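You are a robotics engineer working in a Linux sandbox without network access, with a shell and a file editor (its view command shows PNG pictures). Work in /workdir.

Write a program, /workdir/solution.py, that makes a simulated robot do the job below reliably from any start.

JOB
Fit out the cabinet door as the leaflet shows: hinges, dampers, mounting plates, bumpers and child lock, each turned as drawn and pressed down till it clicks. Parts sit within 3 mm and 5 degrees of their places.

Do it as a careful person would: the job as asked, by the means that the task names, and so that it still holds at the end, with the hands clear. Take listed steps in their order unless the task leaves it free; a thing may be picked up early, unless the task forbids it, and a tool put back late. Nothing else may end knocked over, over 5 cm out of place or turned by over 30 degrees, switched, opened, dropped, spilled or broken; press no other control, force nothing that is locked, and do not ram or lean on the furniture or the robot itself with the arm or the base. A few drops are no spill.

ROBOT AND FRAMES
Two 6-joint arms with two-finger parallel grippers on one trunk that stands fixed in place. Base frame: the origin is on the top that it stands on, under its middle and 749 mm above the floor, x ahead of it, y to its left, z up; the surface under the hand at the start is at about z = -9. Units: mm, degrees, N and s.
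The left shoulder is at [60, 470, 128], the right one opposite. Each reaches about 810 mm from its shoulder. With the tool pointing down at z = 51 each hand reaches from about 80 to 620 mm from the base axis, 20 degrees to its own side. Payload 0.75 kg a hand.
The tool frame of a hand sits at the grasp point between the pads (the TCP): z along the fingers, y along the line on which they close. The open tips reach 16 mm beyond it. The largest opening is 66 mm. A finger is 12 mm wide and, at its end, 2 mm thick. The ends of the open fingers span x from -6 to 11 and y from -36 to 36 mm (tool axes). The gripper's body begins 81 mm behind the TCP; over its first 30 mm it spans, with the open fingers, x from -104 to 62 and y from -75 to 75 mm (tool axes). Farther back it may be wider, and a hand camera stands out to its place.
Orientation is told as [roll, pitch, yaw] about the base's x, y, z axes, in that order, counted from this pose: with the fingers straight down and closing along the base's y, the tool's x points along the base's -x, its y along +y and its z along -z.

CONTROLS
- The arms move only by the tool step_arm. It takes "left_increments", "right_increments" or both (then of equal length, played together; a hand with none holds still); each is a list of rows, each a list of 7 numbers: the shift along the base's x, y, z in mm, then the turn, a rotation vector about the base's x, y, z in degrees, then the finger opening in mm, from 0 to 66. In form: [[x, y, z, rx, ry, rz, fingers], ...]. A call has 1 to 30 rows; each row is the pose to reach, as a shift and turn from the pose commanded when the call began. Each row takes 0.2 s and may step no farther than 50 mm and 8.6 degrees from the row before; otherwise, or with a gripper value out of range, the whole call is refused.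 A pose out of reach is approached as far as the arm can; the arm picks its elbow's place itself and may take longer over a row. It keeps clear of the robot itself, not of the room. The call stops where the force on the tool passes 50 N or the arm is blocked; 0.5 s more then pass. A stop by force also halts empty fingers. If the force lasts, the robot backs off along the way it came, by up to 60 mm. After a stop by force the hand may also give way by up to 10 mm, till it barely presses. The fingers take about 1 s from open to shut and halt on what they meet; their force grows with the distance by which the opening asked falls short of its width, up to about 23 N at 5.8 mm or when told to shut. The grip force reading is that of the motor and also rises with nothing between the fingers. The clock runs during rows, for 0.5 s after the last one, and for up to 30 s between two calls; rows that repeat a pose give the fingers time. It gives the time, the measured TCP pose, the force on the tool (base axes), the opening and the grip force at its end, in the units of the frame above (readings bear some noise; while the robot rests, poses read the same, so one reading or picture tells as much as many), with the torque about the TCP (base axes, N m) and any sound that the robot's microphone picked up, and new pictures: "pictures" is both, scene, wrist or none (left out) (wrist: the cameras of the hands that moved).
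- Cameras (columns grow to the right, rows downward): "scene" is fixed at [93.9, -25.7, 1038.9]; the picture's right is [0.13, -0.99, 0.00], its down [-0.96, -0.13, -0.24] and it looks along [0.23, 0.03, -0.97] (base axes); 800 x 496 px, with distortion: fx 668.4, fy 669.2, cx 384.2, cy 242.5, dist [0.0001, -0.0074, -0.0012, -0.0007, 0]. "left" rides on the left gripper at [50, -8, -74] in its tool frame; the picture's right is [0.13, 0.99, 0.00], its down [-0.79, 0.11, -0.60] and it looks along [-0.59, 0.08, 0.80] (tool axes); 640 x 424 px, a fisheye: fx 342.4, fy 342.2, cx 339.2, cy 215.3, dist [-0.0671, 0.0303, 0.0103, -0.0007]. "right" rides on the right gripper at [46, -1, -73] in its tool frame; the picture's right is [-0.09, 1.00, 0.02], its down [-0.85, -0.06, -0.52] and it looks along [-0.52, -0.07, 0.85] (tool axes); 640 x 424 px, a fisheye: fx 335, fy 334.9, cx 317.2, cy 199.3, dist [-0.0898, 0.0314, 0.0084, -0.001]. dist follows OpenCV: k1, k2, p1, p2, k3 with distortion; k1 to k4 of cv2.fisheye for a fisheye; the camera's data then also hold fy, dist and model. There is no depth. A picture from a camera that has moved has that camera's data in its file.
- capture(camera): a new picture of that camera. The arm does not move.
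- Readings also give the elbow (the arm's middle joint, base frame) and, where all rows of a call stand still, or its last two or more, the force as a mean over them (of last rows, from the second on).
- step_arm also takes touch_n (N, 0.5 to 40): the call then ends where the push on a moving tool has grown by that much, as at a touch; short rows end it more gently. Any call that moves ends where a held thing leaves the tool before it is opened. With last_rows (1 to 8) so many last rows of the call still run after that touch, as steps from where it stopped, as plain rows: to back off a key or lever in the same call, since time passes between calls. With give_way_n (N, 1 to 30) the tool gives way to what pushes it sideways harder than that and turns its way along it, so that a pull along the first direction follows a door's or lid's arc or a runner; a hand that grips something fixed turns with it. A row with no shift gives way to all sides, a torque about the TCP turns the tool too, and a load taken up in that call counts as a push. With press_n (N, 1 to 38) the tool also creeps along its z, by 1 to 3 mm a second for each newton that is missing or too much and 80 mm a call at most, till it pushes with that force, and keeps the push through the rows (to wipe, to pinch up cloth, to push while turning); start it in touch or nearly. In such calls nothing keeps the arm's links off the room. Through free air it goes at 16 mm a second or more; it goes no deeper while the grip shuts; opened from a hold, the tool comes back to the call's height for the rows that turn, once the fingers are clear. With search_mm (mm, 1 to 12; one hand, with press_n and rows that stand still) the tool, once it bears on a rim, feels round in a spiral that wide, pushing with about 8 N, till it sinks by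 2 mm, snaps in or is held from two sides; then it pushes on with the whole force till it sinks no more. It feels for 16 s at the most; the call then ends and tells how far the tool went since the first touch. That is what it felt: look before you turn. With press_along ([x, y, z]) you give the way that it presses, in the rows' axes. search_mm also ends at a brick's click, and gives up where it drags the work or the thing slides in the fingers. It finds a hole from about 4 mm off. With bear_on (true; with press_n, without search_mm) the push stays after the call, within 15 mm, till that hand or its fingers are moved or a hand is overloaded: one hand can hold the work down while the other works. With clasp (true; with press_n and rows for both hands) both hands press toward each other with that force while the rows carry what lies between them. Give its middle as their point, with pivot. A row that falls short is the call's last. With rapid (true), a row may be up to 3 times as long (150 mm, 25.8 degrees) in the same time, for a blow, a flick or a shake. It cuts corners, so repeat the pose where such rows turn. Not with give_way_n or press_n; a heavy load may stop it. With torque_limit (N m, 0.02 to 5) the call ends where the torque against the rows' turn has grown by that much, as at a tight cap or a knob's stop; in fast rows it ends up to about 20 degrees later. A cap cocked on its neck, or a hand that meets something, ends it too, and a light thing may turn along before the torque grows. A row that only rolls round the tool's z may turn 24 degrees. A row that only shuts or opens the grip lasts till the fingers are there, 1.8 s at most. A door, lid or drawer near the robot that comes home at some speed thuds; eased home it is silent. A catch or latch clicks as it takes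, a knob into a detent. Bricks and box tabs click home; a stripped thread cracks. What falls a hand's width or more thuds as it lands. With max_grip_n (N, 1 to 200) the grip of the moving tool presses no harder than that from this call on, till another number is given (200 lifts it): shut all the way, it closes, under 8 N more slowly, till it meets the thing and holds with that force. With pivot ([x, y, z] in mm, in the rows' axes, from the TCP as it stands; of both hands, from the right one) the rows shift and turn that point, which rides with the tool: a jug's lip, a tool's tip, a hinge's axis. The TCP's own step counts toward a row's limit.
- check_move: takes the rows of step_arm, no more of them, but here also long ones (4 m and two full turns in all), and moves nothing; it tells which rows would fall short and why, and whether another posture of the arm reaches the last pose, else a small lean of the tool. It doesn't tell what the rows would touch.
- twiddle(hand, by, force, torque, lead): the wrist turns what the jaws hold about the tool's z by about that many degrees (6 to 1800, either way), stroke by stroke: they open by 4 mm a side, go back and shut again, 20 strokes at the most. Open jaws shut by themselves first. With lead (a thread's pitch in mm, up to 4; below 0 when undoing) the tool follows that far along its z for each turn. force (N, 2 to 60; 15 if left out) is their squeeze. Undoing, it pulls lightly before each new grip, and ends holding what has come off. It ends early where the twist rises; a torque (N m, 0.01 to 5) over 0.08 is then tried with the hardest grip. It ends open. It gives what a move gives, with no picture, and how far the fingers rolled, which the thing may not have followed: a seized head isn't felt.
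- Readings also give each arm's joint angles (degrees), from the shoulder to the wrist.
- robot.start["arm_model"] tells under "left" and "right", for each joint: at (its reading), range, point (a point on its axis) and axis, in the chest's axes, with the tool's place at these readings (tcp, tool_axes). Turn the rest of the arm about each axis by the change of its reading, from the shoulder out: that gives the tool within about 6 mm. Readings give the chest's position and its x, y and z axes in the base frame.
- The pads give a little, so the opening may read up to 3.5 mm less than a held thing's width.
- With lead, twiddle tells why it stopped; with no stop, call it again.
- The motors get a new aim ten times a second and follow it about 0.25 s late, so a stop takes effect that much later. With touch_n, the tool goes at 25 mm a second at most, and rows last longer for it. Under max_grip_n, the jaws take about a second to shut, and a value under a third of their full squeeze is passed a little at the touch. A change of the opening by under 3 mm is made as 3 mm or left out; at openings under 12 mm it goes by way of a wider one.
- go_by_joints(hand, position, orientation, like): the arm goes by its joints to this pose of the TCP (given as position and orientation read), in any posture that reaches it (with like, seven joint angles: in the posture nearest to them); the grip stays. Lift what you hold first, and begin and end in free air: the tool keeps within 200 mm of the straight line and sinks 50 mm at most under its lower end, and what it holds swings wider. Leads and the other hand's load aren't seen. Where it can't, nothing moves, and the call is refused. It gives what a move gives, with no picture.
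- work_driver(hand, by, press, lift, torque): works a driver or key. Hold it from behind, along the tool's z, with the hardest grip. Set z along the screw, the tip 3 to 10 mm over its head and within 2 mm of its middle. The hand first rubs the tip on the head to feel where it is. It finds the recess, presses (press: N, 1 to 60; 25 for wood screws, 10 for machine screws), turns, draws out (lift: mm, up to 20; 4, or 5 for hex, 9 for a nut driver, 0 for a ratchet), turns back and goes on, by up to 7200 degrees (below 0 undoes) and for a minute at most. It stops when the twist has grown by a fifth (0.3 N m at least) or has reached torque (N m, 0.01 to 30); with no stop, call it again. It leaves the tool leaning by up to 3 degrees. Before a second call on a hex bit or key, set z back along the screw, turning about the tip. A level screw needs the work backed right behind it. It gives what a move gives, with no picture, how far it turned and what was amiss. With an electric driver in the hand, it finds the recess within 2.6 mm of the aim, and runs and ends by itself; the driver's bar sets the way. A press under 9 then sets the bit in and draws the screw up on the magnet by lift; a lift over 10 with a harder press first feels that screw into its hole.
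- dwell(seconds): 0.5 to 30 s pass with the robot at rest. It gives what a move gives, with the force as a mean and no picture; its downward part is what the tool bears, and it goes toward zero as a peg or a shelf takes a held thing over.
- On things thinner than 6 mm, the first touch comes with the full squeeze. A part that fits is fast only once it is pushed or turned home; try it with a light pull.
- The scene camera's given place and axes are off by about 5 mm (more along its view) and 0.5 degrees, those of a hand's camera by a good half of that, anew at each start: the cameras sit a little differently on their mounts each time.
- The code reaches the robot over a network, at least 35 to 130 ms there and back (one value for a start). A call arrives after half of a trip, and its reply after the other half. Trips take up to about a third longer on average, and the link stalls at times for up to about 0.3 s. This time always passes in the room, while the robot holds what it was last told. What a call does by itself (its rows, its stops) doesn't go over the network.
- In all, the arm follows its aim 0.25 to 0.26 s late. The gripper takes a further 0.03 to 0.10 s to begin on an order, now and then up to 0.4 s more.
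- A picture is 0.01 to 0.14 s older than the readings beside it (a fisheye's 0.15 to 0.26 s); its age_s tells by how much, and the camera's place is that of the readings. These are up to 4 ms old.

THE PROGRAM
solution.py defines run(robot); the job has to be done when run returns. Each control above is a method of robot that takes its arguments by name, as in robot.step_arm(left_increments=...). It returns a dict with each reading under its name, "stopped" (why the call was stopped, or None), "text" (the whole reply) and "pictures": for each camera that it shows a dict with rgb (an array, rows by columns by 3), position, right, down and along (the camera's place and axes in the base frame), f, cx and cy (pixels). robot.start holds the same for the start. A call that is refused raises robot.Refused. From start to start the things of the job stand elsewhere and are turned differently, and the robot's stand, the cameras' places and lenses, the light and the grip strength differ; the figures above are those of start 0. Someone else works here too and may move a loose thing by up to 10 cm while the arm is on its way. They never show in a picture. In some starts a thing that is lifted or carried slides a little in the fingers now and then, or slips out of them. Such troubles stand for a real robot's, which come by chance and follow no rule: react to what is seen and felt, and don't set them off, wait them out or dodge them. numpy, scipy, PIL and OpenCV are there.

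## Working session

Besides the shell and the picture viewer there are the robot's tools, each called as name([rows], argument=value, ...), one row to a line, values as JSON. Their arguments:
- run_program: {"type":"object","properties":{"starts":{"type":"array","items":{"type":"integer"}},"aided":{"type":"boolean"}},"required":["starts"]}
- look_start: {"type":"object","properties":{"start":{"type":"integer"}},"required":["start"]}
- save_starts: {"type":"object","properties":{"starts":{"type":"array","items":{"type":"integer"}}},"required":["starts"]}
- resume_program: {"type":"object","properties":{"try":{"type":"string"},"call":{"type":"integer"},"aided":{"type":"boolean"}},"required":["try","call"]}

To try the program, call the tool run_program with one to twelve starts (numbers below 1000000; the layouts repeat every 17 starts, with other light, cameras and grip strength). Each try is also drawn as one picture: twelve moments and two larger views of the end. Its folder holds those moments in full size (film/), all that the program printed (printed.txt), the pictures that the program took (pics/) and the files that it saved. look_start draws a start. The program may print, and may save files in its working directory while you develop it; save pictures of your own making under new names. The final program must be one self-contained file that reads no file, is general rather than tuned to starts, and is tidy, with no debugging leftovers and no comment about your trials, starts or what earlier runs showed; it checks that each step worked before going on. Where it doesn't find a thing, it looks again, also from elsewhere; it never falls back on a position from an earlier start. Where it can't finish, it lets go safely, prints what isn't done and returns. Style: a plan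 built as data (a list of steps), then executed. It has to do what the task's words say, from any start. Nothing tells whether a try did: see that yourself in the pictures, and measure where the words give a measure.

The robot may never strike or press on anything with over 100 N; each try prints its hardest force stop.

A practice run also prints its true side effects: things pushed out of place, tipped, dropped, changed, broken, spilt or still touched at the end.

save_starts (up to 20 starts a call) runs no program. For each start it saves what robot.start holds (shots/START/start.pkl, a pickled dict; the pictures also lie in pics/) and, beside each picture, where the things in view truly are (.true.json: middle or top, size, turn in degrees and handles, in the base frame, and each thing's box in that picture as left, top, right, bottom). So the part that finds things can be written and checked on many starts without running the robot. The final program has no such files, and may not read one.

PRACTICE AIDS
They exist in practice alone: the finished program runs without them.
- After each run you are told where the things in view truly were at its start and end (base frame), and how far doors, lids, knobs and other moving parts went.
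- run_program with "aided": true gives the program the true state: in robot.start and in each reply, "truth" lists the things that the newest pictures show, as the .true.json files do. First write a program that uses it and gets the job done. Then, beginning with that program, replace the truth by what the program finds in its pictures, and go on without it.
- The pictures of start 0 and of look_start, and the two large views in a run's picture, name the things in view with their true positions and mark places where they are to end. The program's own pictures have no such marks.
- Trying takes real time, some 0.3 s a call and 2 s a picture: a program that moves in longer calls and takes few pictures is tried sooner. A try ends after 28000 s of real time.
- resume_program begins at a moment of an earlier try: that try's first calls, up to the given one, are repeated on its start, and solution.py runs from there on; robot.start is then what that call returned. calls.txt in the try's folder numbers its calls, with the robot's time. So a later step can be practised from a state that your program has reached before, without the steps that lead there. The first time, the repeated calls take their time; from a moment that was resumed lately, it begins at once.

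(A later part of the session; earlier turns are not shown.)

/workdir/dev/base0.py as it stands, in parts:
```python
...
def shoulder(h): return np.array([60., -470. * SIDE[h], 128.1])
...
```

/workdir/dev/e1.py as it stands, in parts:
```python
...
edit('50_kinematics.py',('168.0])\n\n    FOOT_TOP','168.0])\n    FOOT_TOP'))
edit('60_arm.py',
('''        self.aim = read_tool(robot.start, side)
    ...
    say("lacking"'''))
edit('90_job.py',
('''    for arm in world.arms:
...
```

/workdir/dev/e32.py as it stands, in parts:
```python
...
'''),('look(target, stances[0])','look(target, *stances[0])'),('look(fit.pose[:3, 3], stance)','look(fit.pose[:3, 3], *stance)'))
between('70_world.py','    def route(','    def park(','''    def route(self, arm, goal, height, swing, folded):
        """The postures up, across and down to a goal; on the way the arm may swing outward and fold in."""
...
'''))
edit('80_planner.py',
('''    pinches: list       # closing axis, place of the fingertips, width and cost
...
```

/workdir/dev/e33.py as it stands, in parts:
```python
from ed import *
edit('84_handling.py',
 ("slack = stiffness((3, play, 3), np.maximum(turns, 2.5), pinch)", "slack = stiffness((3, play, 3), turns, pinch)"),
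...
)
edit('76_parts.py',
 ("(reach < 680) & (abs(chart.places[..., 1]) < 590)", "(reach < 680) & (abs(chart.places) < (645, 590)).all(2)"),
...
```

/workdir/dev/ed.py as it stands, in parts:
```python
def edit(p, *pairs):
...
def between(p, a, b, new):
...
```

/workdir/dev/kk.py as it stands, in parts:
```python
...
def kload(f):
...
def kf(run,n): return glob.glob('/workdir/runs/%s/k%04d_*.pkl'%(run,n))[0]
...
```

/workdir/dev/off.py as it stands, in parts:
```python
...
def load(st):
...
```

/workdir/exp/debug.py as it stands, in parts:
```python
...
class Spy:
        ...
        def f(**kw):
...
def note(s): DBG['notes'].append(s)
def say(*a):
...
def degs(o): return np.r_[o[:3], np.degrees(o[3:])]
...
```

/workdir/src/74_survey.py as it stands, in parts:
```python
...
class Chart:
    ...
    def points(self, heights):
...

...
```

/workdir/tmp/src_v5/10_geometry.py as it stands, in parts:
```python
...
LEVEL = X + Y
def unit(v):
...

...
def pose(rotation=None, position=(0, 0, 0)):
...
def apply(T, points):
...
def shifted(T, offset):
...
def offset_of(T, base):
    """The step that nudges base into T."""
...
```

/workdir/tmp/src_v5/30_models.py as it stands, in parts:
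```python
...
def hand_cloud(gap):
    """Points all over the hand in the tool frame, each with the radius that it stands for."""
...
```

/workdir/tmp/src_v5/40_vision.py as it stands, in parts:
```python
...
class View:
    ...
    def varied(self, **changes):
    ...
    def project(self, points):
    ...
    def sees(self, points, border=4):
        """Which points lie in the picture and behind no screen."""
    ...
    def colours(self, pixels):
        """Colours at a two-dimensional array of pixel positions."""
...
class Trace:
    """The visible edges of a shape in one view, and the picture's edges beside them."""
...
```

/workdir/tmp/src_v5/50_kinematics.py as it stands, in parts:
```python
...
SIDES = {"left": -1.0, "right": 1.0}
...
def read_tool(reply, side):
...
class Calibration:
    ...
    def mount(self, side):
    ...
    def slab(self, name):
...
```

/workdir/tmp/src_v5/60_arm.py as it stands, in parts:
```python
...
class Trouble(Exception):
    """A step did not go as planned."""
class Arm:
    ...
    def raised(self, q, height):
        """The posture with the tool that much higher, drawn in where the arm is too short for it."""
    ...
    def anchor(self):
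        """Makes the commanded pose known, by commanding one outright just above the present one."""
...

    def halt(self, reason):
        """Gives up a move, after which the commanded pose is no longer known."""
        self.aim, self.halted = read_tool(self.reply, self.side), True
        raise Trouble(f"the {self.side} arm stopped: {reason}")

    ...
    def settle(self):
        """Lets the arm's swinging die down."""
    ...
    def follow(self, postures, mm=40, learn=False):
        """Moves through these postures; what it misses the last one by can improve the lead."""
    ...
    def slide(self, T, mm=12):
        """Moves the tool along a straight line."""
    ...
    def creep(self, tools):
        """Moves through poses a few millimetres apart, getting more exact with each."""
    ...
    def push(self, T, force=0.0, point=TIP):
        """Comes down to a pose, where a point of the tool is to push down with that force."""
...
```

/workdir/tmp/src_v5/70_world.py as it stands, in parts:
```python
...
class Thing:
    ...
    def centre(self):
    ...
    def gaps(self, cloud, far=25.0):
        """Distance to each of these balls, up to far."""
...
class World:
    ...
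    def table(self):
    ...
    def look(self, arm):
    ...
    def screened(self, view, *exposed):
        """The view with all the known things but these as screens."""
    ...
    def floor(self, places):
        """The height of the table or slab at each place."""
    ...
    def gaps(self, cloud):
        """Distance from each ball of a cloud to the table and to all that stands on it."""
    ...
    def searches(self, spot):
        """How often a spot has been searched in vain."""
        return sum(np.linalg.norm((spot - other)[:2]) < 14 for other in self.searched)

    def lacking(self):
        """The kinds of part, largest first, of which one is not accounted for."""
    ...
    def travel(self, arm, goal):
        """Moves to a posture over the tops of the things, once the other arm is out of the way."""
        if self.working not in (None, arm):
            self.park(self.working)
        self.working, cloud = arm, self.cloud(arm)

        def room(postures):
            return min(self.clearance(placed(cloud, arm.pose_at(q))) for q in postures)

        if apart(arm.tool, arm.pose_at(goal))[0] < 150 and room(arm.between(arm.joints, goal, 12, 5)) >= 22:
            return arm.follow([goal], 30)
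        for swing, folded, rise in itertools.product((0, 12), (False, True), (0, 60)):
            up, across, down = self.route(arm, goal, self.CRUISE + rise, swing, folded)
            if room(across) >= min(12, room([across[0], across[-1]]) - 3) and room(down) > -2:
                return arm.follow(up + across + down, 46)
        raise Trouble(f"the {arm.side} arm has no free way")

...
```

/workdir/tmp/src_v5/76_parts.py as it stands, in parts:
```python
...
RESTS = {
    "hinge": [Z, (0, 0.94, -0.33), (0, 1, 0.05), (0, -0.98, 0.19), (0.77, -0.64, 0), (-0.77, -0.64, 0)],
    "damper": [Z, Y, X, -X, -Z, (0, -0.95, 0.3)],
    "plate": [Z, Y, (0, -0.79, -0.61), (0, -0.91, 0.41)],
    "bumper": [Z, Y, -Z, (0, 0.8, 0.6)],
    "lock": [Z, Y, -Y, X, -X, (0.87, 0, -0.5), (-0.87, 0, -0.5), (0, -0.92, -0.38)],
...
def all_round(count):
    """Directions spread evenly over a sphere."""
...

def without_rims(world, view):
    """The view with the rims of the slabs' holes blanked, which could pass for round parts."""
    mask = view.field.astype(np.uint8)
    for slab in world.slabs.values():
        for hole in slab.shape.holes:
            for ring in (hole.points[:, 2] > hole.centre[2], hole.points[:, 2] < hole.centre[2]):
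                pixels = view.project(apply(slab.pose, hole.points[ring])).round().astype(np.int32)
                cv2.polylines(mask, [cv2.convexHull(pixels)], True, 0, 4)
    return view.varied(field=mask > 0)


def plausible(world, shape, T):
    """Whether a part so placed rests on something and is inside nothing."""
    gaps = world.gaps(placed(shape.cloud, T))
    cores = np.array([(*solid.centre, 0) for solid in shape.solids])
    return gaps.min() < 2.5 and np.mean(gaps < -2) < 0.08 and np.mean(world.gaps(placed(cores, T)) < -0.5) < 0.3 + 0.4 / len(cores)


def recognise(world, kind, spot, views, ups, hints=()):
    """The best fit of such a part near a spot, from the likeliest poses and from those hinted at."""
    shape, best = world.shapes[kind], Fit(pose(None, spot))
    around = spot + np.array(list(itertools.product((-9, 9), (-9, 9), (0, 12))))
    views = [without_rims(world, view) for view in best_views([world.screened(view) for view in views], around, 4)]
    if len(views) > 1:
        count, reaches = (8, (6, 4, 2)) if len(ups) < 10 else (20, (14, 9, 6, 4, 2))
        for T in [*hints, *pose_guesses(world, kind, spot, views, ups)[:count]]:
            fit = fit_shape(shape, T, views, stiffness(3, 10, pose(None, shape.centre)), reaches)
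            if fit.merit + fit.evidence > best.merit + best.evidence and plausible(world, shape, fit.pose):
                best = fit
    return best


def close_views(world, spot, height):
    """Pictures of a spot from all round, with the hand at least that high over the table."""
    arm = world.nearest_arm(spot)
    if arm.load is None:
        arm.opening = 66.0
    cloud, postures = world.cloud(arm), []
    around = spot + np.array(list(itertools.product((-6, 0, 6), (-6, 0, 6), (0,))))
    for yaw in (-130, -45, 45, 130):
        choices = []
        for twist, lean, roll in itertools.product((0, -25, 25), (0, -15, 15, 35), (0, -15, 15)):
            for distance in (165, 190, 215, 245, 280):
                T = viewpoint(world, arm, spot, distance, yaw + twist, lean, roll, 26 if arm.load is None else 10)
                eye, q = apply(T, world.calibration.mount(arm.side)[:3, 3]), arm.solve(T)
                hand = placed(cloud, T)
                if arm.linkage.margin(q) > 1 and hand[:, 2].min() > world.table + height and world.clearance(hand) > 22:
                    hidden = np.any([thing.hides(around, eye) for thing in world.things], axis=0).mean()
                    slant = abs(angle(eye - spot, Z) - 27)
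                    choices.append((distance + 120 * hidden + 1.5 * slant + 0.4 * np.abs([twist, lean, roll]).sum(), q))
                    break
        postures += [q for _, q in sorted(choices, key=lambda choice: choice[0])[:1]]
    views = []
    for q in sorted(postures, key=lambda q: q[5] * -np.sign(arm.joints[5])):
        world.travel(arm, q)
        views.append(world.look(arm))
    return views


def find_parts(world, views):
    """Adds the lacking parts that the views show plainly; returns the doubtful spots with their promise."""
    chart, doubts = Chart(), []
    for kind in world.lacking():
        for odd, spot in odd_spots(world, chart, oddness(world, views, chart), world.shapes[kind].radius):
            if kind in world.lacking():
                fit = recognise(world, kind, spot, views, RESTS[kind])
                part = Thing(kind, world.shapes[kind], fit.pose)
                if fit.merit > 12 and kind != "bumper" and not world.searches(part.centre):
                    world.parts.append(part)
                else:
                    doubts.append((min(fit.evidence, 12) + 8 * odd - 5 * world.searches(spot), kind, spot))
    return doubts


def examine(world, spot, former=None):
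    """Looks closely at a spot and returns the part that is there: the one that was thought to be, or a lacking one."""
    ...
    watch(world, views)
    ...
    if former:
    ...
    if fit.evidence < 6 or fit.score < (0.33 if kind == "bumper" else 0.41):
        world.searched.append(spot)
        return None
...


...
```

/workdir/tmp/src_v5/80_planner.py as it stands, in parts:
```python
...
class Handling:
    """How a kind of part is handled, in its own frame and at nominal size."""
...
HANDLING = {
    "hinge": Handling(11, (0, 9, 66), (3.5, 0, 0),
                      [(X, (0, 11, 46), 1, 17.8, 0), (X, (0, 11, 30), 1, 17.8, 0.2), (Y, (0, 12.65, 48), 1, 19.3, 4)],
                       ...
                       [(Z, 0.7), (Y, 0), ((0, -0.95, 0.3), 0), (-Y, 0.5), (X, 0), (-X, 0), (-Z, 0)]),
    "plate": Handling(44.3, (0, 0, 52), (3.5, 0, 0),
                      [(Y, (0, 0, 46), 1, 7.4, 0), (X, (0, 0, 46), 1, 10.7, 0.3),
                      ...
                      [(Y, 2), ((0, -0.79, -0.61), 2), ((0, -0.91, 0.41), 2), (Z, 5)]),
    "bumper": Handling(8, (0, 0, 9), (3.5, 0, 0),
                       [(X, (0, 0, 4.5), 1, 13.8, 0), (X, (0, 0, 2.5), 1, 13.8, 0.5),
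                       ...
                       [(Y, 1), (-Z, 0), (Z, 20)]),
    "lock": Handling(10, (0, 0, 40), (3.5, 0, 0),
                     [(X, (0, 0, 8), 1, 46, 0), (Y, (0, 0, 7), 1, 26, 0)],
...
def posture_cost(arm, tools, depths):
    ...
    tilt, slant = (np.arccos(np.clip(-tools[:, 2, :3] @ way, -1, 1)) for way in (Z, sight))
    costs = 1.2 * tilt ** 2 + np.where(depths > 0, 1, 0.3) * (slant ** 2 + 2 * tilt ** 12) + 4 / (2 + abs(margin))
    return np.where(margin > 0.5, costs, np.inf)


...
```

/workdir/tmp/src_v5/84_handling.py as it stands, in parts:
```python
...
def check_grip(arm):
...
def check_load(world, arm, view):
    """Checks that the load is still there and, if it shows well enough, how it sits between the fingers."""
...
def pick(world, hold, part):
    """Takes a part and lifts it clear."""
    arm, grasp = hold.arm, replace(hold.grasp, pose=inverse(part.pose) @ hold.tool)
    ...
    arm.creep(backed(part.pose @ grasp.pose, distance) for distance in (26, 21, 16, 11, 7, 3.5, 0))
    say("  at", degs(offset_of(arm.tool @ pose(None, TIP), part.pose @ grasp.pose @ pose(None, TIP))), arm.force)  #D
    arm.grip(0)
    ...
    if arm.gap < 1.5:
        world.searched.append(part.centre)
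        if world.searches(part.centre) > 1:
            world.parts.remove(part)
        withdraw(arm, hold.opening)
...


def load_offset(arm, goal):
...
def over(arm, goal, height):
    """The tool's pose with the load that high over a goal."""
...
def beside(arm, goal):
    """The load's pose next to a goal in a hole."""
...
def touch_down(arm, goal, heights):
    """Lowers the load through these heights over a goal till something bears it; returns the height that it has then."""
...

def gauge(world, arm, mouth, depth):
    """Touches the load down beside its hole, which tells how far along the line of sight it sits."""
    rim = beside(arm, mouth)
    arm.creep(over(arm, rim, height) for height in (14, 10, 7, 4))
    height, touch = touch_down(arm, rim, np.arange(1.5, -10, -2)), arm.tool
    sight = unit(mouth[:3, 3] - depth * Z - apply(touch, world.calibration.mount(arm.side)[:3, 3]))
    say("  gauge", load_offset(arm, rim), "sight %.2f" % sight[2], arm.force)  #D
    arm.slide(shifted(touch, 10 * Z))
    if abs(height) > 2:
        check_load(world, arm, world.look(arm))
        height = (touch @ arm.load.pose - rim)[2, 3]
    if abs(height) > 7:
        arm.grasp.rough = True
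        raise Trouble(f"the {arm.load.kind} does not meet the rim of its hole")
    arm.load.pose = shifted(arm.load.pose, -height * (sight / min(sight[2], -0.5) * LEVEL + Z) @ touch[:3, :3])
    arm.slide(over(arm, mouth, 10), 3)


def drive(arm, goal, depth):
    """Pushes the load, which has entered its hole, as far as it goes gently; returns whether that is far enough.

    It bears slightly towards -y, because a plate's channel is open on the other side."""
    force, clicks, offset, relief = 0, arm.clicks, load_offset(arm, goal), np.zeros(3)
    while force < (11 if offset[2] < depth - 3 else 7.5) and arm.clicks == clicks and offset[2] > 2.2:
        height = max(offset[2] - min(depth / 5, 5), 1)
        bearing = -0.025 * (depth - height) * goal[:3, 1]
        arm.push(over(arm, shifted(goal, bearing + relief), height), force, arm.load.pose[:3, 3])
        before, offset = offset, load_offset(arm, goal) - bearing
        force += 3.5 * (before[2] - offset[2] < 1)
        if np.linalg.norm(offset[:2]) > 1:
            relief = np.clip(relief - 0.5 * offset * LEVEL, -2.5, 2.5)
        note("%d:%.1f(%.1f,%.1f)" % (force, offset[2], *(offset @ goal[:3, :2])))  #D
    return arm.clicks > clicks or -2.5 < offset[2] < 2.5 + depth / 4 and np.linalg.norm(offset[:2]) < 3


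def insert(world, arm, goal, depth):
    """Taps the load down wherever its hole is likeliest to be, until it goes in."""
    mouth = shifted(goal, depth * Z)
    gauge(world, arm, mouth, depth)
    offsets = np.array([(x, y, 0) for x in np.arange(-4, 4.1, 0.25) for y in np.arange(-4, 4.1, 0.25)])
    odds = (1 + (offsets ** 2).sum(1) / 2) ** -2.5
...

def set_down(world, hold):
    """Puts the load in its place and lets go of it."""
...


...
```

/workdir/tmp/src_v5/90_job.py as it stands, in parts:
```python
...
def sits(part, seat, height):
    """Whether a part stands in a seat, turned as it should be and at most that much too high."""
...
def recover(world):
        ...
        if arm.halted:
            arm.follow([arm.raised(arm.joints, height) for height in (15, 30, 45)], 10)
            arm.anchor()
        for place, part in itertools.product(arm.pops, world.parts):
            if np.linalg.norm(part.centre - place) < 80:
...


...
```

```bash
cd /workdir/dev && export OMP_NUM_THREADS=1 OPENBLAS_NUM_THREADS=1 && sed -n 60,175p ../src/20_solids.py && cat > b2.py <<'EOF'
from kk import *
import plot
@functools.cache
def white(run):
    D,w,V=kload(sorted(glob.glob('/workdir/runs/%s/k*_survey.pkl'%run))[0]); d=w.door
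    P=apply(d.pose,np.array([(x,y,21) for x in range(-130,131,20) for y in (-70,70)])*w.scale); out={}
    for s in SIDES:
        C=np.vstack([v.colours(v.project(P)[None])[0][w.screened(v,d).sees(P)] for v in V if v.side==s])
        out[s]=np.median(np.log(C+1)-np.log(C+1).mean(1,keepdims=True),0)
    return out
R=[]
for l in open('/workdir/tmp/weak.txt'):
    run,t,n=l.split()[:3]; D,w,V=kload(kf(run,int(n))); sh=w.shapes['bumper']
    tr=[np.array(t['centre']) for t in D['truth'] if 'bumper' in t['name']]; real=any(np.linalg.norm((t-D['spot'])[:2])<17 for t in tr)
    c=apply(D['pose'],sh.solids[0].centre); P=c+3.2*all_round(40)+2*Z
    C=np.vstack([v.colours(v.project(P)[None])[0][w.screened(v).sees(P)] for v in V])
    if not len(C): print(real,run,n,'hidden'); continue
    m=np.log(C.mean(0)+1)-white(run)[V[0].side]; m0=np.log(C.mean(0)+1)
    R.append((real,run[-3:],n,m[0]-m[1],m[2]-m[1],m0[0]-m0[1],m0[2]-m0[1],C.mean()))
for k in (True,False): print(k,' '.join('%s:%.2f,%.2f(%d)'%(r[1],r[3],r[4],r[7]) for r in R if r[0]==k))
for k in (True,False): print(k,' '.join('%.2f,%.2f'%(r[5],r[6]) for r in R if r[0]==k))
EOF
python3 b2.py
```

```text
def rod(start, end, radius, material, bevel=0.0, chamfer=0.0):
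    """A cylinder, chamfered at its end."""
    start, end = np.array(start, float), np.array(end, float)
    axis = unit(end - start)
    count = 32 if radius > 6 else 16
    rings = [(start, radius), (end - chamfer * axis, radius), (end, radius - chamfer)]
    points = np.vstack([circle(centre, r, axis, count) for centre, r in rings])
    return Solid(np.unique(points.round(6), axis=0), material, bevel)


class Shape:
    """Convex solids and flat marks (outline, normal, material), sampled along their edges."""

    def __init__(self, solids, marks=(), spacing=1.0):
        self.solids = solids
        self.marks = [Solid(np.vstack([loop - 11.5 * (material == "hole") * normal, loop + 0.05 * normal]), material)
                      for loop, normal, material in marks]
        self.corners = np.vstack([s.points for s in self.solids])
        self.centre = (self.corners.min(0) + self.corners.max(0)) / 2
        self.half = self.corners.max(0) - self.centre
        self.radius = np.linalg.norm(self.corners - self.centre, axis=1).max()
        samples = [self._exposed(solid, spacing) for solid in self.solids]
        for loop, normal, _ in marks:
            sides = [(a, b, normal, normal) for a, b in zip(loop, np.roll(loop, -1, axis=0))]
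            samples.append(self._sample(sides, spacing, 0.0))
        table = np.vstack(samples)
        self.points, self.tangents, self.first, self.second = (table[:, i:i + 3] for i in (0, 3, 6, 9))
        self.lengths, self.bevels = table[:, 12], table[:, 13]
        bend = (self.first * self.second).sum(1)
        self.flat = bend > 0.99999
        self.sharp = self.flat | (bend < 0.8)
        sparse = self.points[np.unique((self.points / 3).round(), axis=0, return_index=True)[1]]
        self.cloud = np.c_[sparse, np.zeros(len(sparse))]

    def scaled(self, scale):
        other = copy.copy(self)
        for name in ("corners", "centre", "half", "radius", "points", "lengths", "bevels", "cloud"):
            setattr(other, name, getattr(self, name) * scale)
        other.solids = [solid.scaled(scale) for solid in self.solids]
        other.marks = [mark.scaled(scale) for mark in self.marks]
        return other

    @staticmethod
    def _sample(edges, spacing, bevel):
        rows = []
        for a, b, first, second in edges:
            length = np.linalg.norm(b - a)
            count = max(1, round(length / spacing))
            points = a + (np.arange(count)[:, None] + 0.5) / count * (b - a)
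            common = np.r_[(b - a) / length, first, second, length / count, bevel]
            rows.append(np.c_[points, np.tile(common, (count, 1))])
        return np.vstack(rows)

    def _exposed(self, solid, spacing):
        """Edge samples of a solid, without those that are buried or run flush into another."""
        table = self._sample(solid.edges(), spacing, solid.bevel)
        points, first, second = table[:, :3], table[:, 6:9], table[:, 9:12]

        def buried(probes):
            inside = [other.distance(probes) < 0 for other in self.solids if other is not solid]
            return np.any(inside + [np.zeros(len(probes), bool)], axis=0)

        outer, one, two = (buried(points + 0.15 * unit(way)) for way in (first + second, first - second, second - first))
        crease = outer & (one != two)
        table[crease, 13] = 0
        return table[crease | ~(outer | one | two)]

    @property
    def holes(self):
        return [mark for mark in self.marks if mark.material == "hole"]

    def distance(self, points):
        result = np.min([solid.distance(points) for solid in self.solids], axis=0)
        close = np.flatnonzero(result < 3)
        for hole in self.holes if len(close) else ():
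            walls = hole.planes[hole.planes[:, 2] < 0.5]
            result[close] = np.maximum(result[close], -(points[close] @ walls[:, :3].T + walls[:, 3]).max(1))
        return result

    def hides(self, points, eye, margin):
        """Whether the shape, grown by margin, lies between each point and the eye."""
        ranges = np.linalg.norm(points - eye, axis=1)
        rays, way = (points - eye) / ranges[:, None], self.centre - eye
        if not (way @ way - (rays @ way) ** 2 < self.radius ** 2).any():
            return np.zeros(len(points), bool)
        depths = np.min([solid.cast(eye, rays, margin) for solid in self.solids], axis=0)
        hidden = depths < ranges
        for hole in self.holes if hidden.any() else ():
            inside = hidden & (np.linalg.norm(points - hole.centre, axis=1) < hole.radius)
            inside[inside] = hole.distance(points[inside]) < 1
            hidden[inside] = hole.cast(eye, rays[inside], margin) > depths[inside]
        return hidden

    def cast(self, eye, rays):
        """The depth and the material that each ray meets."""
        pieces = self.solids + self.marks
        depths = np.array([piece.cast(eye, rays) for piece in pieces])
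        return depths.min(0), np.array([piece.material for piece in pieces])[depths.argmin(0)]

    def outline(self, eye):
        """Indices and places of the edge samples seen from eye, and which of them are contours."""
        sight = unit(eye - self.points)
        first, second = (sight * self.first).sum(1), (sight * self.second).sum(1)
        contour = (first > 0) != (second > 0)
        index = np.flatnonzero(contour | (self.sharp & (np.minimum(first, second) > 0.12)))
        index = index[~self.hides(self.points[index] + 0.4 * sight[index], eye, -0.04)]
        first, second = self.first[index], self.second[index]
        middle = (first + second) / (1 + (first * second).sum(1, keepdims=True))
        across = unit(np.cross(self.tangents[index], sight[index]))
        across *= np.sign((across * middle).sum(1, keepdims=True))
        outward = np.where(contour[index, None], across, unit(middle))
        return index, self.points[index] + self.bevels[index, None] * (outward - middle), contour[index]


False 024_start178 1370 hidden
True 133:0.29,-0.10(57) 133:0.35,-0.19(35) 133:0.35,-0.18(35) 133:0.27,-0.08(75) 148:0.26,-0.18(25) 148:0.24,-0.17(26) 151:0.36,-0.18(26) 151:0.27,-0.14(66) 151:0.38,-0.20(23) 151:0.26,-0.14(67) 151:0.30,-0.13(50) 152:0.31,-0.21(38) 152:0.30,-0.19(41) 152:0.28,-0.16(42) 154:0.33,-0.32(38) 154:0.29,-0.21(37) 154:0.31,-0.23(36) 154:0.34,-0.31(39) 154:0.31,-0.24(67) 153:0.29,-0.08(43) 156:0.33,-0.20(28) 156:0.34,-0.21(27) 158:0.30,-0.07(60) 159:0.38,-0.17(23) 159:0.38,-0.19(21) 162:0.24,-0.26(54) 162:0.27,-0.31(44) 162:0.25,-0.27(52) 162:0.28,-0.33(42) 162:0.23,-0.24(66) 166:0.26,-0.30(40) 166:0.26,-0.31(39) 166:0.26,-0.29(58) 170:0.29,-0.14(28) 178:0.32,-0.17(42) 178:0.27,-0.15(56) 178:0.26,-0.13(70) 178:0.25,-0.13(73) 179:0.30,-0.14(44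) 179:0.37,-0.16(47) 179:0.28,-0.13(48) 179:0.36,-0.16(46) 180:0.29,-0.30(25) 180:0.30,-0.27(25) 180:0.30,-0.27(25) 180:0.29,-0.27(28) 186:0.32,-0.24(52) 186:0.30,-0.24(50) 186:0.28,-0.20(61) 187:0.26,-0.16(34) 187:0.25,-0.16(32) 187:0.25,-0.15(57) 197:0.30,-0.34(22) 197:0.31,-0.34(20)
False 139:0.20,-0.22(50) 139:0.24,-0.25(38) 139:0.38,-0.44(27) 139:0.27,-0.27(44) 139:0.44,-0.47(21) 139:0.40,-0.46(25) 139:0.42,-0.50(25) 139:0.24,-0.25(42) 151:0.17,-0.20(39) 158:0.26,-0.16(60) 158:0.27,-0.17(61) 159:0.15,-0.27(76) 178:0.27,-0.31(27) 178:0.24,-0.30(47) 178:0.30,-0.36(38) 178:0.26,-0.31(32) 178:0.27,-0.29(26) 180:0.16,-0.28(30) 180:0.18,-0.29(23) 180:0.15,-0.27(36) 197:0.21,-0.16(50) 197:0.21,-0.17(58) 197:0.21,-0.17(58)
True 0.21,0.01 0.31,-0.19 0.31,-0.17 0.19,0.02 0.22,-0.15 0.21,-0.14 0.38,-0.07 0.24,-0.08 0.40,-0.09 0.23,-0.08 0.32,-0.02 0.37,-0.23 0.35,-0.21 0.33,-0.18 0.34,-0.37 0.31,-0.20 0.33,-0.22 0.35,-0.36 0.32,-0.29 0.26,-0.23 0.45,-0.21 0.46,-0.22 0.39,-0.14 0.35,-0.18 0.36,-0.19 0.25,-0.35 0.23,-0.42 0.26,-0.36 0.24,-0.43 0.24,-0.33 0.24,-0.44 0.24,-0.46 0.24,-0.44 0.30,-0.19 0.40,-0.23 0.31,-0.20 0.31,-0.19 0.30,-0.19 0.20,-0.06 0.40,-0.15 0.19,-0.05 0.39,-0.15 0.27,-0.35 0.28,-0.32 0.28,-0.32 0.27,-0.32 0.34,-0.25 0.33,-0.25 0.31,-0.21 0.25,-0.25 0.25,-0.25 0.24,-0.25 0.43,-0.33 0.45,-0.33
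False 0.20,-0.23 0.23,-0.27 0.38,-0.46 0.24,-0.33 0.41,-0.53 0.40,-0.48 0.41,-0.52 0.23,-0.26 0.15,-0.14 0.33,-0.14 0.34,-0.14 0.10,-0.26 0.36,-0.36 0.28,-0.35 0.39,-0.42 0.30,-0.36 0.36,-0.34 0.15,-0.34 0.16,-0.33 0.15,-0.32 0.27,-0.18 0.27,-0.19 0.27,-0.19
```

```bash
cd /workdir/dev && export OMP_NUM_THREADS=1 OPENBLAS_NUM_THREADS=1 && cat > e35.py <<'EOF'
from ed import *
between('76_parts.py','def without_rims','def plausible','''def without_known_edges(world, view):
    """The view with the edges of the known things blanked, which could pass for those of a part."""
    mask = view.field.astype(np.uint8)
    for thing in world.things:
        trace = Trace(thing.shape, thing.pose, view.varied(screens=[]), 0)
        halves = (thing.shape.tangents * np.minimum(thing.shape.lengths, 4)[:, None] / 2)[trace.index]
        lines = list(view.project(apply(thing.pose, np.stack([trace.points - halves, trace.points + halves], 1))))
        for hole in thing.shape.holes:
            for ring in (hole.points[:, 2] > hole.centre[2], hole.points[:, 2] < hole.centre[2]):
                lines.append(cv2.convexHull(view.project(apply(thing.pose, hole.points[ring])).astype(np.float32)))
        cv2.polylines(mask, [line.round().astype(np.int32) for line in lines], True, 0, 4)
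    return view.varied(field=mask > 0)


''')
edit('76_parts.py',("[without_rims(world, view) for view","[without_known_edges(world, view) for view"))
EOF
python3 e35.py; cat > b3.py <<'EOF'
from kk import *
O={True:[],False:[]}
for l in open('/workdir/tmp/weak.txt'):
    run,t,n=l.split()[:3]; D,w,V=kload(kf(run,int(n))); old=l.split()[-1]
    tr=[np.array(t['centre']) for t in D['truth'] if 'bumper' in t['name']]; real=any(np.linalg.norm((t-D['spot'])[:2])<17 for t in tr)
    if real and int(old.split('/')[2])>22: continue
    fits=[]
    for ups in (RESTS.get,leanings):
        fits.append(recognise(w,'bumper',D['spot'],V,ups('bumper')))
        fit=max(fits,key=lambda f:f.merit+f.evidence)
        if fit.score>.5 and fit.merit>=6: break
    O[real].append('%s/%s %s>%.2f/%d/%d z%+.1f'%(run[-3:],n,old.split('/')[2],fit.score,fit.merit,fit.evidence,fit.pose[2,2]))
for k in O: print(k,' | '.join(O[k]))
EOF
python3 b3.py; cat > b4.py <<'EOF'
from kk import *
for run in sys.argv[1:]:
  for f in sorted(glob.glob('/workdir/runs/%s/k*_survey.pkl'%run))[1:5]:
    D,w,V=kload(f)
    if not w.lacking(): continue
    d=sorted(find_parts(w,V),key=lambda d:-d[0])
    print(f[-20:-11],w.lacking(),' '.join('%.1f(%d,%d)'%(a,*s[:2]) for a,k,s in d))
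EOF
python3 b4.py 024_start180 024_start178
```

```text
True 148/179 16>0.45/9/16 z-0.0 | 148/943 17>0.48/10/15 z-0.1 | 151/188 13>0.55/10/14 z-0.1 | 151/1213 16>0.58/13/16 z+0.0 | 154/1136 20>0.46/10/19 z-0.4 | 153/180 18>0.47/11/16 z-0.0 | 156/171 16>0.49/12/16 z-0.0 | 156/1037 20>0.55/15/19 z-0.0 | 159/165 20>0.48/12/20 z-0.0 | 159/994 21>0.52/14/20 z-0.1 | 170/190 22>0.49/13/21 z-0.0 | 178/217 11>0.63/11/11 z+0.6 | 178/1211 11>0.59/10/10 z+0.6 | 178/1239 10>0.53/8/9 z+0.2 | 179/979 22>0.50/15/21 z+0.0 | 180/184 4>0.00/0/0 z+1.0 | 180/405 3>0.32/-2/4 z-0.0 | 180/1955 9>0.37/2/8 z-0.0 | 180/1967 9>0.38/2/11 z-0.0 | 186/184 22>0.47/13/22 z-0.0 | 187/189 12>0.39/4/10 z-0.0 | 187/845 15>0.43/8/13 z-0.0 | 197/1284 13>0.43/7/13 z-0.0 | 197/1297 15>0.44/7/15 z-0.0
False 139/174 3>0.34/0/1 z+0.9 | 139/364 3>0.41/2/4 z+0.3 | 139/631 7>0.48/5/7 z+1.0 | 139/937 3>0.00/0/0 z+1.0 | 139/995 1>0.34/0/1 z+0.9 | 139/1163 8>0.47/5/8 z+1.0 | 139/1335 5>0.45/4/6 z+1.0 | 139/1347 2>0.37/1/4 z+0.2 | 151/175 3>0.44/2/4 z+0.7 | 158/172 6>0.45/3/4 z+0.3 | 158/1187 1>0.53/2/2 z+0.5 | 159/181 5>0.36/0/2 z+0.0 | 178/203 2>0.32/0/0 z+0.6 | 178/1370 3>0.00/0/0 z+1.0 | 178/1382 2>0.46/3/4 z+0.9 | 178/1644 1>0.34/0/1 z+0.5 | 178/2214 0>0.43/3/4 z+0.9 | 178/2240 0>0.37/0/1 z+0.5 | 180/199 5>0.49/2/3 z+0.8 | 180/374 4>0.47/2/4 z+0.4 | 180/1249 4>0.51/5/6 z+0.5 | 197/182 6>0.40/1/2 z-0.1 | 197/1008 6>0.46/3/3 z-0.1 | 197/1181 3>0.49/4/6 z+0.7
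180/k0358 ['bumper'] 11.5(240,410) 8.8(580,-552) 7.3(267,-70) 6.3(214,-564) 5.7(244,-256) 5.4(624,356) 5.1(390,242) 4.9(286,340) 4.9(454,-580) 4.7(230,-62) 4.4(247,-182) 4.4(182,-242) 4.4(310,-570) 4.1(282,-570) 4.1(308,158) 4.0(288,99) 4.0(274,265) 4.0(342,310) 4.0(312,-231) 3.9(172,176) 3.8(352,-574) 3.8(370,400)
180/k1237 ['bumper'] 10.2(234,408) 9.2(580,-552) 9.2(244,-258) 5.9(624,356) 5.1(176,-240) 5.0(230,-64) 4.5(306,158) 4.3(182,-562) 4.1(368,400) 4.0(288,98) 4.0(267,-70) 4.0(274,265) 4.0(342,310) 4.0(247,-182) 4.0(312,-231) 4.0(584,-582) 4.0(490,494) 3.9(212,170) 3.9(512,-578) 3.8(278,162) 3.7(196,408) 3.7(342,-142)
180/k1440 ['bumper'] 10.1(236,408) 9.2(342,310) 8.8(244,-258) 8.1(580,-550) 6.4(312,-231) 6.0(178,-242) 5.1(194,-562) 5.0(230,-64) 4.9(624,356) 4.5(268,-566) 4.4(300,-574) 4.4(230,-576) 4.1(247,-182) 4.1(126,182) 4.0(288,99) 4.0(268,-70) 4.0(274,265) 3.7(212,172) 3.7(342,-142) 3.7(296,120) 3.6(446,-574) 3.6(304,158)
180/k1643 ['bumper'] 9.6(236,410) 8.8(580,-552) 7.6(246,-258) 6.3(214,-566) 5.9(624,354) 5.3(458,-578) 5.3(636,-480) 4.5(306,160) 4.5(230,-64) 4.3(276,162) 4.3(312,-570) 4.2(296,118) 4.2(282,-570) 4.1(78,348) 4.1(370,400) 4.1(180,-242) 4.0(288,99) 4.0(267,-70) 4.0(274,265) 4.0(342,310) 4.0(247,-182) 4.0(312,-231)
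178/k0868 [] 7.1(338,-254)
178/k1358 ['bumper'] 8.5(346,-164) 8.2(400,369) 8.1(342,-258) 6.6(272,-346) 5.6(388,390) 5.1(328,430) 4.9(326,315) 4.8(260,-322) 4.5(620,-574) 4.4(262,-120) 4.4(478,2) 4.3(466,-142) 4.2(552,-572) 4.2(270,-6) 4.0(164,-348) 4.0(222,-256) 4.0(392,-134) 4.0(477,-25) 4.0(286,-28) 4.0(346,-176) 4.0(414,-237) 3.9(278,-570)
178/k1570 ['bumper'] 10.2(346,-166) 9.3(338,-258) 8.6(274,-346) 7.0(326,426) 6.8(399,368) 5.7(347,-175) 5.1(262,-322) 5.0(182,572) 5.0(274,-4) 4.9(38,54) 4.7(192,-576) 4.5(336,-572) 4.2(262,-578) 4.1(568,540) 4.1(182,374) 4.0(164,-348) 4.0(477,-25) 4.0(286,-28) 4.0(326,315) 4.0(414,-236) 3.8(480,4) 3.8(228,-566)
178/k1778 ['bumper'] 8.8(346,-166) 7.5(272,-344) 6.9(300,-2) 6.6(340,-256) 6.2(328,426) 6.0(347,-174) 5.5(286,-322) 5.1(242,-572) 4.9(232,196) 4.6(216,-580) 4.6(38,54) 4.3(482,4) 4.3(182,506) 4.2(426,-578) 4.2(210,-564) 4.0(274,-568) 4.0(354,14) 4.0(476,-25) 4.0(286,-28) 4.0(326,315) 4.0(400,368) 4.0(414,-235)
```

```bash
cd /workdir && ./lg 024_start179 1,\$ 170 | grep -B7 -A6 "does not get"; echo; ./lg 024_start186 1,\$ 150 | grep -B22 -A8 "does not go in"; echo; ./lg 024_start197 1,\$ 170 | grep -B9 -A7 "does not meet"
```

```text
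 505 338 down [0.1 0.2 2.1] [0.3 0.3 1.9] clicks 0 {0:4.4(-0.2,0.4) 0:3.0(-0.1,0.3) 3:2.1(-0.1,0.3)}
 526 353 examine [435 -38 42.] hinge 4 1 0.62/130/171 up [0 0 1.] off [-0.2 -0.1 -0.7 0.4 0 0.3] 
 547 366 press right tilt 9 [0.3 0.6 -0.1] [4.4 7.5 8.5] clicks 1 {<heard: snap> 2:-0.1}
 549 368 ===== fit the first damper 
 579 384 examine [213 423 3.] damper 4 1 0.52/43/58 up [0 1 0.] off [0.4 -0.1 -0.3 0.5 -0.9 -0.3] 
 579 384 plan L27 (207,425)up+0+1+0 t39^ o7 c2.6 > (266,321)up+0+1+0 t40^ o7 c1.3 | L24 t49v o7 c1.8 > (158,15)up+0+0+1 t40^ o7 c0.7 | L24 t9^ o7 c0.3 > SEAT t9^ o7 c0.3 
 591 390 pick 0.55/15 [-0.3 0.1 0 0 0 0.6] 
 597 396 TROUBLE the left arm stopped: it does not get where it should {m9 m12}
 621 411 examine [213 423 3.] damper 4 1 0.52/44/60 up [0 1 0.] off [-0.1 0.1 0.3 -0.3 -0.4 0.1] 
 621 411 plan L~28 (207,425)up+0+1+0 t0 o7 c2.9 > (330,45)up+0+1+0 t0 o7 c1.4 | R24 t49v o7 c1.8 > (331,40)up+0+0+1 t40^ o7 c0.8 | L24 t9^ o7 c0.2 > SEAT t10^ o7 c0.2 
 640 417 pick 0.62/21 [0.2 0.1 0 0.2 0 0.5] 
 648 424 at [-1 -1.5 -0.2 0.4 -0.1 0.4] [0.1 -1.6 3 ] 
 649 425 shut [-0.8 -1.6 0 0.4 -0.1 0.4] [-0.7 -1 3.7] gap 29.1/27.7 
 652 428 load 0.58/22 [0.2 0 -1.1 0.6 -0.6 0.1] gap 29.1 {still 0.48/13}

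1422 946 examine [331 80 23.] bumper 4 1 0.58/25/34 up [0 1 -0.] off [0.7 0.6 0.1 1.2 -0.8 0.1] 
1422 946 plan L14 (330,79)up+0+1+0 t51v o7 c2.6 > SEAT t39^ o7 c1.2 
1435 952 pick 0.59/7 [0.6 0 0 0 0 0 ] 
1443 959 at [0.4 -1 1.2 -0.1 0.2 -0.1] [-1.7 0.5 3.8] 
1445 960 shut [0.2 -1 1.5 -0.1 0 -0.2] [-0.4 1.6 2.5] gap 12.2/13.7 
1448 963 load hidden 22 22 
1448 963 release L13 > SEAT t39^ o7 c2.2 
1460 967 load hidden 22 22 
1462 970 load hidden 22 22 
1470 979 gauge [0.7 0 -2 ] sight -0.98 [-1.2 1 9.3] 
1478 987 tap [0 0.] [0.3 0 -0.6] [-0.5 -0.1 0.2] [-0.6 1.5 8.5] 
1485 994 tap [-0.8 0 ] [0.1 0.9 -0.5] [-0.2 0.1 0.1] [-0.5 1.6 6.6] 
1492 1001 tap [-0.8 -0.2] [-0.6 -1.2 0.3] [-0.3 -0.2 -0.1] [-1.5 1.9 7.7] 
1499 1008 tap [-0.8 0.2] [-0.7 -0.4 0.3] [-0.6 -0.1 -0.1] [-1.9 1.3 6.5] 
1506 1015 tap [0.8 -0.8] [0.3 -1.4 0.4] [0 -0.2 -0.3] [-0.7 2.1 7.4] 
1513 1022 tap [1.2 0 ] [0.2 0.5 0 ] [-0.1 0.1 -0.1] [-6.7 5.3 9.3] 
1520 1029 tap [1.2 -0.2] [1.3 0 0.2] [-0.1 -0.1 -0.1] [-2.7 4 8.5] 
1527 1036 tap [-1 0.8] [-0.8 1.1 -0.2] [-0.2 -0.3 -0.2] [-0.7 3.2 8.7] 
1534 1043 tap [-1.5 0 ] [-1.5 -0.1 0.2] [-0.5 -0.1 0.1] [-4.8 3.4 8.6] 
1541 1050 tap [1.2 -1 ] [0.3 -0.6 0.3] [-0.3 0.1 0.2] [-4.9 3.8 9.1] 
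1548 1057 tap [1.2 1.2] [2 0.9 0.4] [-0.5 0 0.3] [-2.1 0 8.1] 
1555 1064 tap [1.5 -1 ] [2 -1.4 0.4] [-0.4 -0.2 0 ] [-4.1 3.4 8.4] 
1556 1065 TROUBLE the bumper does not go in 
1557 1067 load 0.59/6 gap 12.2 {still 0.59/6}
1557 1067 release L13 > SEAT t39^ o7 c5.5 
1571 1071 load 0.64/8 [0.2 -0.1 0 0.1 -3.5 0 ] gap 12.2 
1574 1074 load 0.63/7 gap 12.2 
1582 1081 gauge [1.7 0.7 1.5] sight -0.99 [-1 -0.4 6.9] 
1589 1089 tap [0 0.] [0.4 0.4 -3.9] [0 -0.1 0 ] [0.3 -1.3 3.9] 
1591 1091 down [0.5 0.8 1.8] [1.8 -0.2 6.5] clicks 0 {3:3.7(0.3,-0.1) 3:1.8(0.5,-0.3)}
1612 1107 examine [460 178 24.] bumper 4 1 0.77/36/36 up [0 0 1.] off [-0.3 0.6 -0.7 0.7 1.8 0.4] 

1254 828 pick 0.60/22 [-0.1 -0.4 0 -0.3 0.1 -0.2] 
1262 835 at [-0.6 0.7 -1.7 0.1 0 0.1] [6.8 7.7 -2 ] 
1263 836 shut [-0.5 1.1 -1.8 0 0 0.1] [7.6 9 -0.1] gap 9.2/10.2 
1267 839 load 0.57/13 [0.1 -0.1 0 0.6 0.1 -0.1] gap 9.2 {still 0.53/10}
1267 839 release R10 > SEAT t50^ o7 c2.2 
1274 842 load 0.68/18 gap 9.2 
1277 845 load 0.69/19 gap 9.2 
1286 855 gauge [-0.8 2.9 -7.4] sight -0.97 [0.1 2 3.2] 
1289 859 load 0.68/19 [-0.1 0.3 0 -0.5 -0.6 -0.1] gap 9.2 {still 0.56/12}
1289 859 TROUBLE the plate does not meet the rim of its hole 
1290 861 load 0.67/19 gap 9.2 {still 0.67/19}
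1290 861 release R~10 > (164,20)up+0-1+0 t16v o7 c0.6 | R10 t35v o7 c1.2 > SEAT t30^ o7 c0.7 
1296 864 load 0.62/16 gap 9.2 
1299 867 load 0.59/14 gap 9.2 
1308 876 down [0.5 2.3 -3.8] [0.6 1.3 6.1] clicks 0 
1339 893 examine [190 22 19.] plate 4 1 0.61/82/111 up [0 -0.9 0.4] off [0.1 -6.4 -4.7 0.4 -0.1 -0.2] 
1339 893 plan R10 (158,22)up+0-1+0 t35v o7 c1.2 > SEAT t30^ o7 c0.7 
```

```bash
cd /workdir/dev && cp ../tmp/src_v5/76_parts.py ../src/76_parts.py && cat > e36.py <<'EOF'
from ed import *
edit('84_handling.py',
 ('''    say("  at", degs''','''    tips = apply(part.pose @ grasp.pose, hand_cloud(round(hold.opening))[:20, :3])
    if grasp.rough and (height := (tips[:, 2] - world.floor(tips)).min()) < 4:
        for depth in (height / 2, height + 1):
            arm.push(shifted(part.pose @ grasp.pose, -depth * Z), 1)
    say("  at", degs'''),
 ('''"""Takes a part and lifts it clear."""''','''"""Takes a part and lifts it clear; for one that hardly stands out, the fingertips go right down to the face."""'''),
 ('''        world.searched.append(part.centre)
        if world.searches(part.centre) > 1:
''','''        world.searched.append((part.centre, True))
        if len(world.searches(part.centre)) % 2 == 0:
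'''),
 ('''    arm.slide(shifted(touch, 10 * Z))
    if abs(height) > 2:
''','''    entered = height < -2.5 and np.linalg.norm(load_offset(arm, mouth)[:2]) < 2
    if entered:
        return True
    arm.slide(shifted(touch, 10 * Z))
    if abs(height) > 2:
'''),
)
between('84_handling.py','def gauge','def set_down','''def gauge(world, arm, mouth, depth):
    """Touches the load down beside its hole, which tells how far along the line of sight it sits.

    Returns whether it has slid into the hole instead."""
    rim = beside(arm, mouth)
    arm.creep(over(arm, rim, height) for height in (14, 10, 7, 4))
    height = touch_down(arm, rim, (1.5, -0.5, -2.5, -4.5))
    say("  gauge", load_offset(arm, rim), arm.force)  #D
    if height < -2.5 and np.linalg.norm(load_offset(arm, mouth)[:2]) < 2:
        return True
    if height < -1.7:
        height = touch_down(arm, rim, (-6.5, -8.5))
    touch = arm.tool
    sight = unit(mouth[:3, 3] - depth * Z - apply(touch, world.calibration.mount(arm.side)[:3, 3]))
    arm.slide(shifted(touch, 10 * Z))
    if abs(height) > 2:
        check_load(world, arm, world.look(arm))
        height = (touch @ arm.load.pose - rim)[2, 3]
    if abs(height) > 7:
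        arm.grasp.rough = True
        raise Trouble(f"the {arm.load.kind} does not meet the rim of its hole")
    arm.load.pose = shifted(arm.load.pose, -height * (sight / min(sight[2], -0.5) * LEVEL + Z) @ touch[:3, :3])
    arm.slide(over(arm, mouth, 10), 3)
    return False


def drive(arm, goal, depth):
    """Pushes the load, which has entered its hole, as far as it goes gently; returns whether that is far enough.

    It bears slightly towards -y, because a plate's channel is open on the other side."""
    force, clicks, offset, relief = 0, arm.clicks, load_offset(arm, goal), np.zeros(3)
    while force < np.interp(offset[2], (4, 12, 20), (11, 7.5, 4)) and arm.clicks == clicks and offset[2] > 2.2:
        height = max(offset[2] - min(depth / 5, 5), 1)
        bearing = -0.03 * (depth - height) * goal[:3, 1]
        arm.push(over(arm, shifted(goal, bearing + relief), height), force, arm.load.pose[:3, 3])
        before, offset = offset, load_offset(arm, goal) - bearing
        force += 3.5 * (before[2] - offset[2] < 1)
        note("%d:%.1f(%.1f,%.1f)" % (force, offset[2], *(offset @ goal[:3, :2])))  #D
        if np.linalg.norm(offset[:2]) > 3.5:
            break
        if np.linalg.norm(offset[:2]) > 1:
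            relief = np.clip(relief - 0.5 * offset * LEVEL, -2.5, 2.5)
    return arm.clicks > clicks or -2.5 < offset[2] < 2.5 + min(depth / 4, 4) and np.linalg.norm(offset[:2]) < 3


def insert(world, arm, goal, depth):
    """Taps the load down wherever its hole is likeliest to be, until it goes in."""
    mouth, clicks = shifted(goal, depth * Z), arm.clicks
    offsets = np.array([(x, y, 0) for x in np.arange(-4, 4.1, 0.25) for y in np.arange(-4, 4.1, 0.25)])
    odds = (1 + (offsets ** 2).sum(1) / 2) ** -2.5

    def catch(offset):
        return 0.9 * np.exp(-(np.linalg.norm((offsets - offset)[:, :2], axis=1) / 0.85) ** 4)

    if gauge(world, arm, mouth, depth):
        arm.slide(over(arm, mouth, 10), 3)
    for _ in range(12):
        offset = max(offsets, key=lambda offset: odds @ catch(offset))
        aim = shifted(mouth, offset)
        arm.creep(over(arm, aim, height) for height in (7.5, 5, 3, 1.2))
        height = touch_down(arm, aim, (-1.5, -4.5))
        odds *= 1 - catch(load_offset(arm, mouth))
        say("  tap", offset[:2], load_offset(arm, mouth), degs(offset_of(arm.tool @ arm.load.pose, mouth))[3:], arm.force)  #D
        sunk = height < -1.2
        if arm.clicks > clicks or sunk and drive(arm, shifted(goal, (offset + load_offset(arm, goal) * LEVEL) / 2), depth):
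            return
        arm.slide(shifted(arm.tool, (10 + 6 * sunk - load_offset(arm, mouth)[2]) * Z), 6)
        check_grip(arm)
        if sunk:
            check_load(world, arm, world.look(arm))
    raise Trouble(f"the {arm.load.kind} does not go in")


''')
# simpler gauge: an entry into the hole just leaves the estimate as it is
between('84_handling.py','def gauge','def drive','''def gauge(world, arm, mouth, depth):
    """Touches the load down beside its hole, which tells how far along the line of sight it sits, unless it slides in."""
    rim = beside(arm, mouth)
    arm.creep(over(arm, rim, height) for height in (14, 10, 7, 4))
    height = touch_down(arm, rim, (1.5, -0.5, -2.5, -4.5))
    if height < -1.7:
        height = 0 if np.linalg.norm(load_offset(arm, mouth)[:2]) < 2 else touch_down(arm, rim, (-6.5, -8.5))
    touch = arm.tool
    sight = unit(mouth[:3, 3] - depth * Z - apply(touch, world.calibration.mount(arm.side)[:3, 3]))
    say("  gauge", load_offset(arm, rim), "sight %.2f" % sight[2], arm.force)  #D
    arm.slide(shifted(touch, 10 * Z))
    if abs(height) > 2:
        check_load(world, arm, world.look(arm))
        height = (touch @ arm.load.pose - rim)[2, 3]
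    if abs(height) > 7:
        arm.grasp.rough = True
        raise Trouble(f"the {arm.load.kind} does not meet the rim of its hole")
    arm.load.pose = shifted(arm.load.pose, -height * (sight / min(sight[2], -0.5) * LEVEL + Z) @ touch[:3, :3])
    arm.slide(over(arm, mouth, 10), 3)


''')
edit('84_handling.py',('''    if gauge(world, arm, mouth, depth):
        arm.slide(over(arm, mouth, 10), 3)
''','''    gauge(world, arm, mouth, depth)
'''))
edit('80_planner.py',
 ('Handling(11, (0, 9, 66), (3.5, 0, 0)','Handling(11, (0, 9, 66), (4.5, 0, 0)'),
 ('Handling(44.3, (0, 0, 52), (3.5, 0, 0)','Handling(44.3, (0, 0, 52), (4.5, -1.5, 0)'),
 ('Handling(8, (0, 0, 9), (3.5, 0, 0)','Handling(8, (0, 0, 9), (5, 0, 0)'),
 ('Handling(10, (0, 0, 40), (3.5, 0, 0)','Handling(10, (0, 0, 40), (4.5, 0, 0)'),
 ('''    costs = 1.2 * tilt ** 2 + np.where(depths > 0, 1, 0.3) * (slant ** 2 + 2 * tilt ** 12) + 4 / (2 + abs(margin))
''','''    stretch = np.maximum(np.linalg.norm(tools[:, :2, 3] - arm.linkage.shoulder[:2], axis=1) - 600, 0) / 70
    costs = 1.2 * tilt ** 2 + np.where(depths > 0, 1, 0.3) * (slant ** 2 + 2 * tilt ** 12 + stretch ** 2) + 4 / (2 + abs(margin))
'''),
)
edit('60_arm.py',
 ('''    def halt(self, reason):''','''    def free(self):
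        """Lifts the tool clear after a halt, as nearly as that can be done, and anchors it."""
        self.settle()
        self.aim = read_tool(self.reply, self.side)
        with contextlib.suppress(Trouble):
            self.follow([self.raised(self.joints, height) for height in (15, 30, 45)], 10)
        self.anchor()

    def halt(self, reason):'''),
 ('''        self.aim, self.halted = read_tool(self.reply, self.side), True
''','''        self.halted = True
'''))
edit('90_job.py',('''            arm.follow([arm.raised(arm.joints, height) for height in (15, 30, 45)], 10)
            arm.anchor()
''','''            arm.free()
'''))
edit('70_world.py',
 ('''        """How often a spot has been searched in vain."""
        return sum(np.linalg.norm((spot - other)[:2]) < 14 for other in self.searched)
''','''        """For each search of a spot that was in vain, whether something like a part showed all the same."""
        return [hint for other, hint in self.searched if np.linalg.norm((spot - other)[:2]) < 14]
'''),
 ("return arm.follow(up + across + down, 46)","return arm.follow(up + across + down, 24 if arm.load else 46)"))
edit('76_parts.py',
 ('''                    doubts.append((min(fit.evidence, 12) + 8 * odd - 5 * world.searches(spot), kind, spot))
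''','''                    remoteness = max(min(slab.gaps(np.array([(*spot, 0)]), 400)[0] for slab in world.slabs.values()) - 100, 0)
                    letdown = sum(1.5 if hint else 5 for hint in world.searches(spot))
                    doubts.append((min(fit.evidence, 12) + 8 * odd - remoteness / 40 - letdown, kind, spot))
'''),
 ("world.searched.append(spot)","world.searched.append((spot, fit.evidence > 2))"),
 ("    for yaw in (-130, -45, 45, 130):\n","    for yaw in ((-130, -45, 45, 130), (-155, -75, 10, 95), (-95, -10, 75, 155))[len(world.searches(spot)) % 3]:\n"),
 ('''"""Pictures of a spot from all round, with the hand at least that high over the table."""''','''"""Pictures of a spot from all round, from other sides each time, with the hand at least that high over the table."""'''),
)
EOF
python3 e36.py && grep -n "searche" ../src/*.py && grep -n "def gaps" -A7 ../src/70_world.py | head -9
```

```text
../src/70_world.py:53:        self.slabs, self.parts, self.searched, self.failures = {}, [], [], []
../src/70_world.py:151:    def searches(self, spot):
../src/70_world.py:153:        return [hint for other, hint in self.searched if np.linalg.norm((spot - other)[:2]) < 14]
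../src/76_parts.py:173:    for yaw in ((-130, -45, 45, 130), (-155, -75, 10, 95), (-95, -10, 75, 155))[len(world.searches(spot)) % 3]:
../src/76_parts.py:201:                if fit.merit > 12 and kind != "bumper" and not world.searches(part.centre):
../src/76_parts.py:205:                    letdown = sum(1.5 if hint else 5 for hint in world.searches(spot))
../src/76_parts.py:226:        world.searched.append((spot, fit.evidence > 2))
../src/84_handling.py:91:        world.searched.append((part.centre, True))
../src/84_handling.py:92:        if len(world.searches(part.centre)) % 2 == 0:
16:    def gaps(self, cloud, far=25.0):
17-        """Distance to each of these balls, up to far."""
18-        local, gaps = (cloud[:, :3] - self.pose[:3, 3]) @ self.pose[:3, :3], np.full(len(cloud), far)
19-        near = (abs(local - self.shape.centre) - self.shape.half).max(1) - cloud[:, 3] < far
20-        if near.any():
21-            gaps[near] = np.minimum(self.shape.distance(local[near]) - cloud[near, 3], far)
22-        return gaps
23-
--
```

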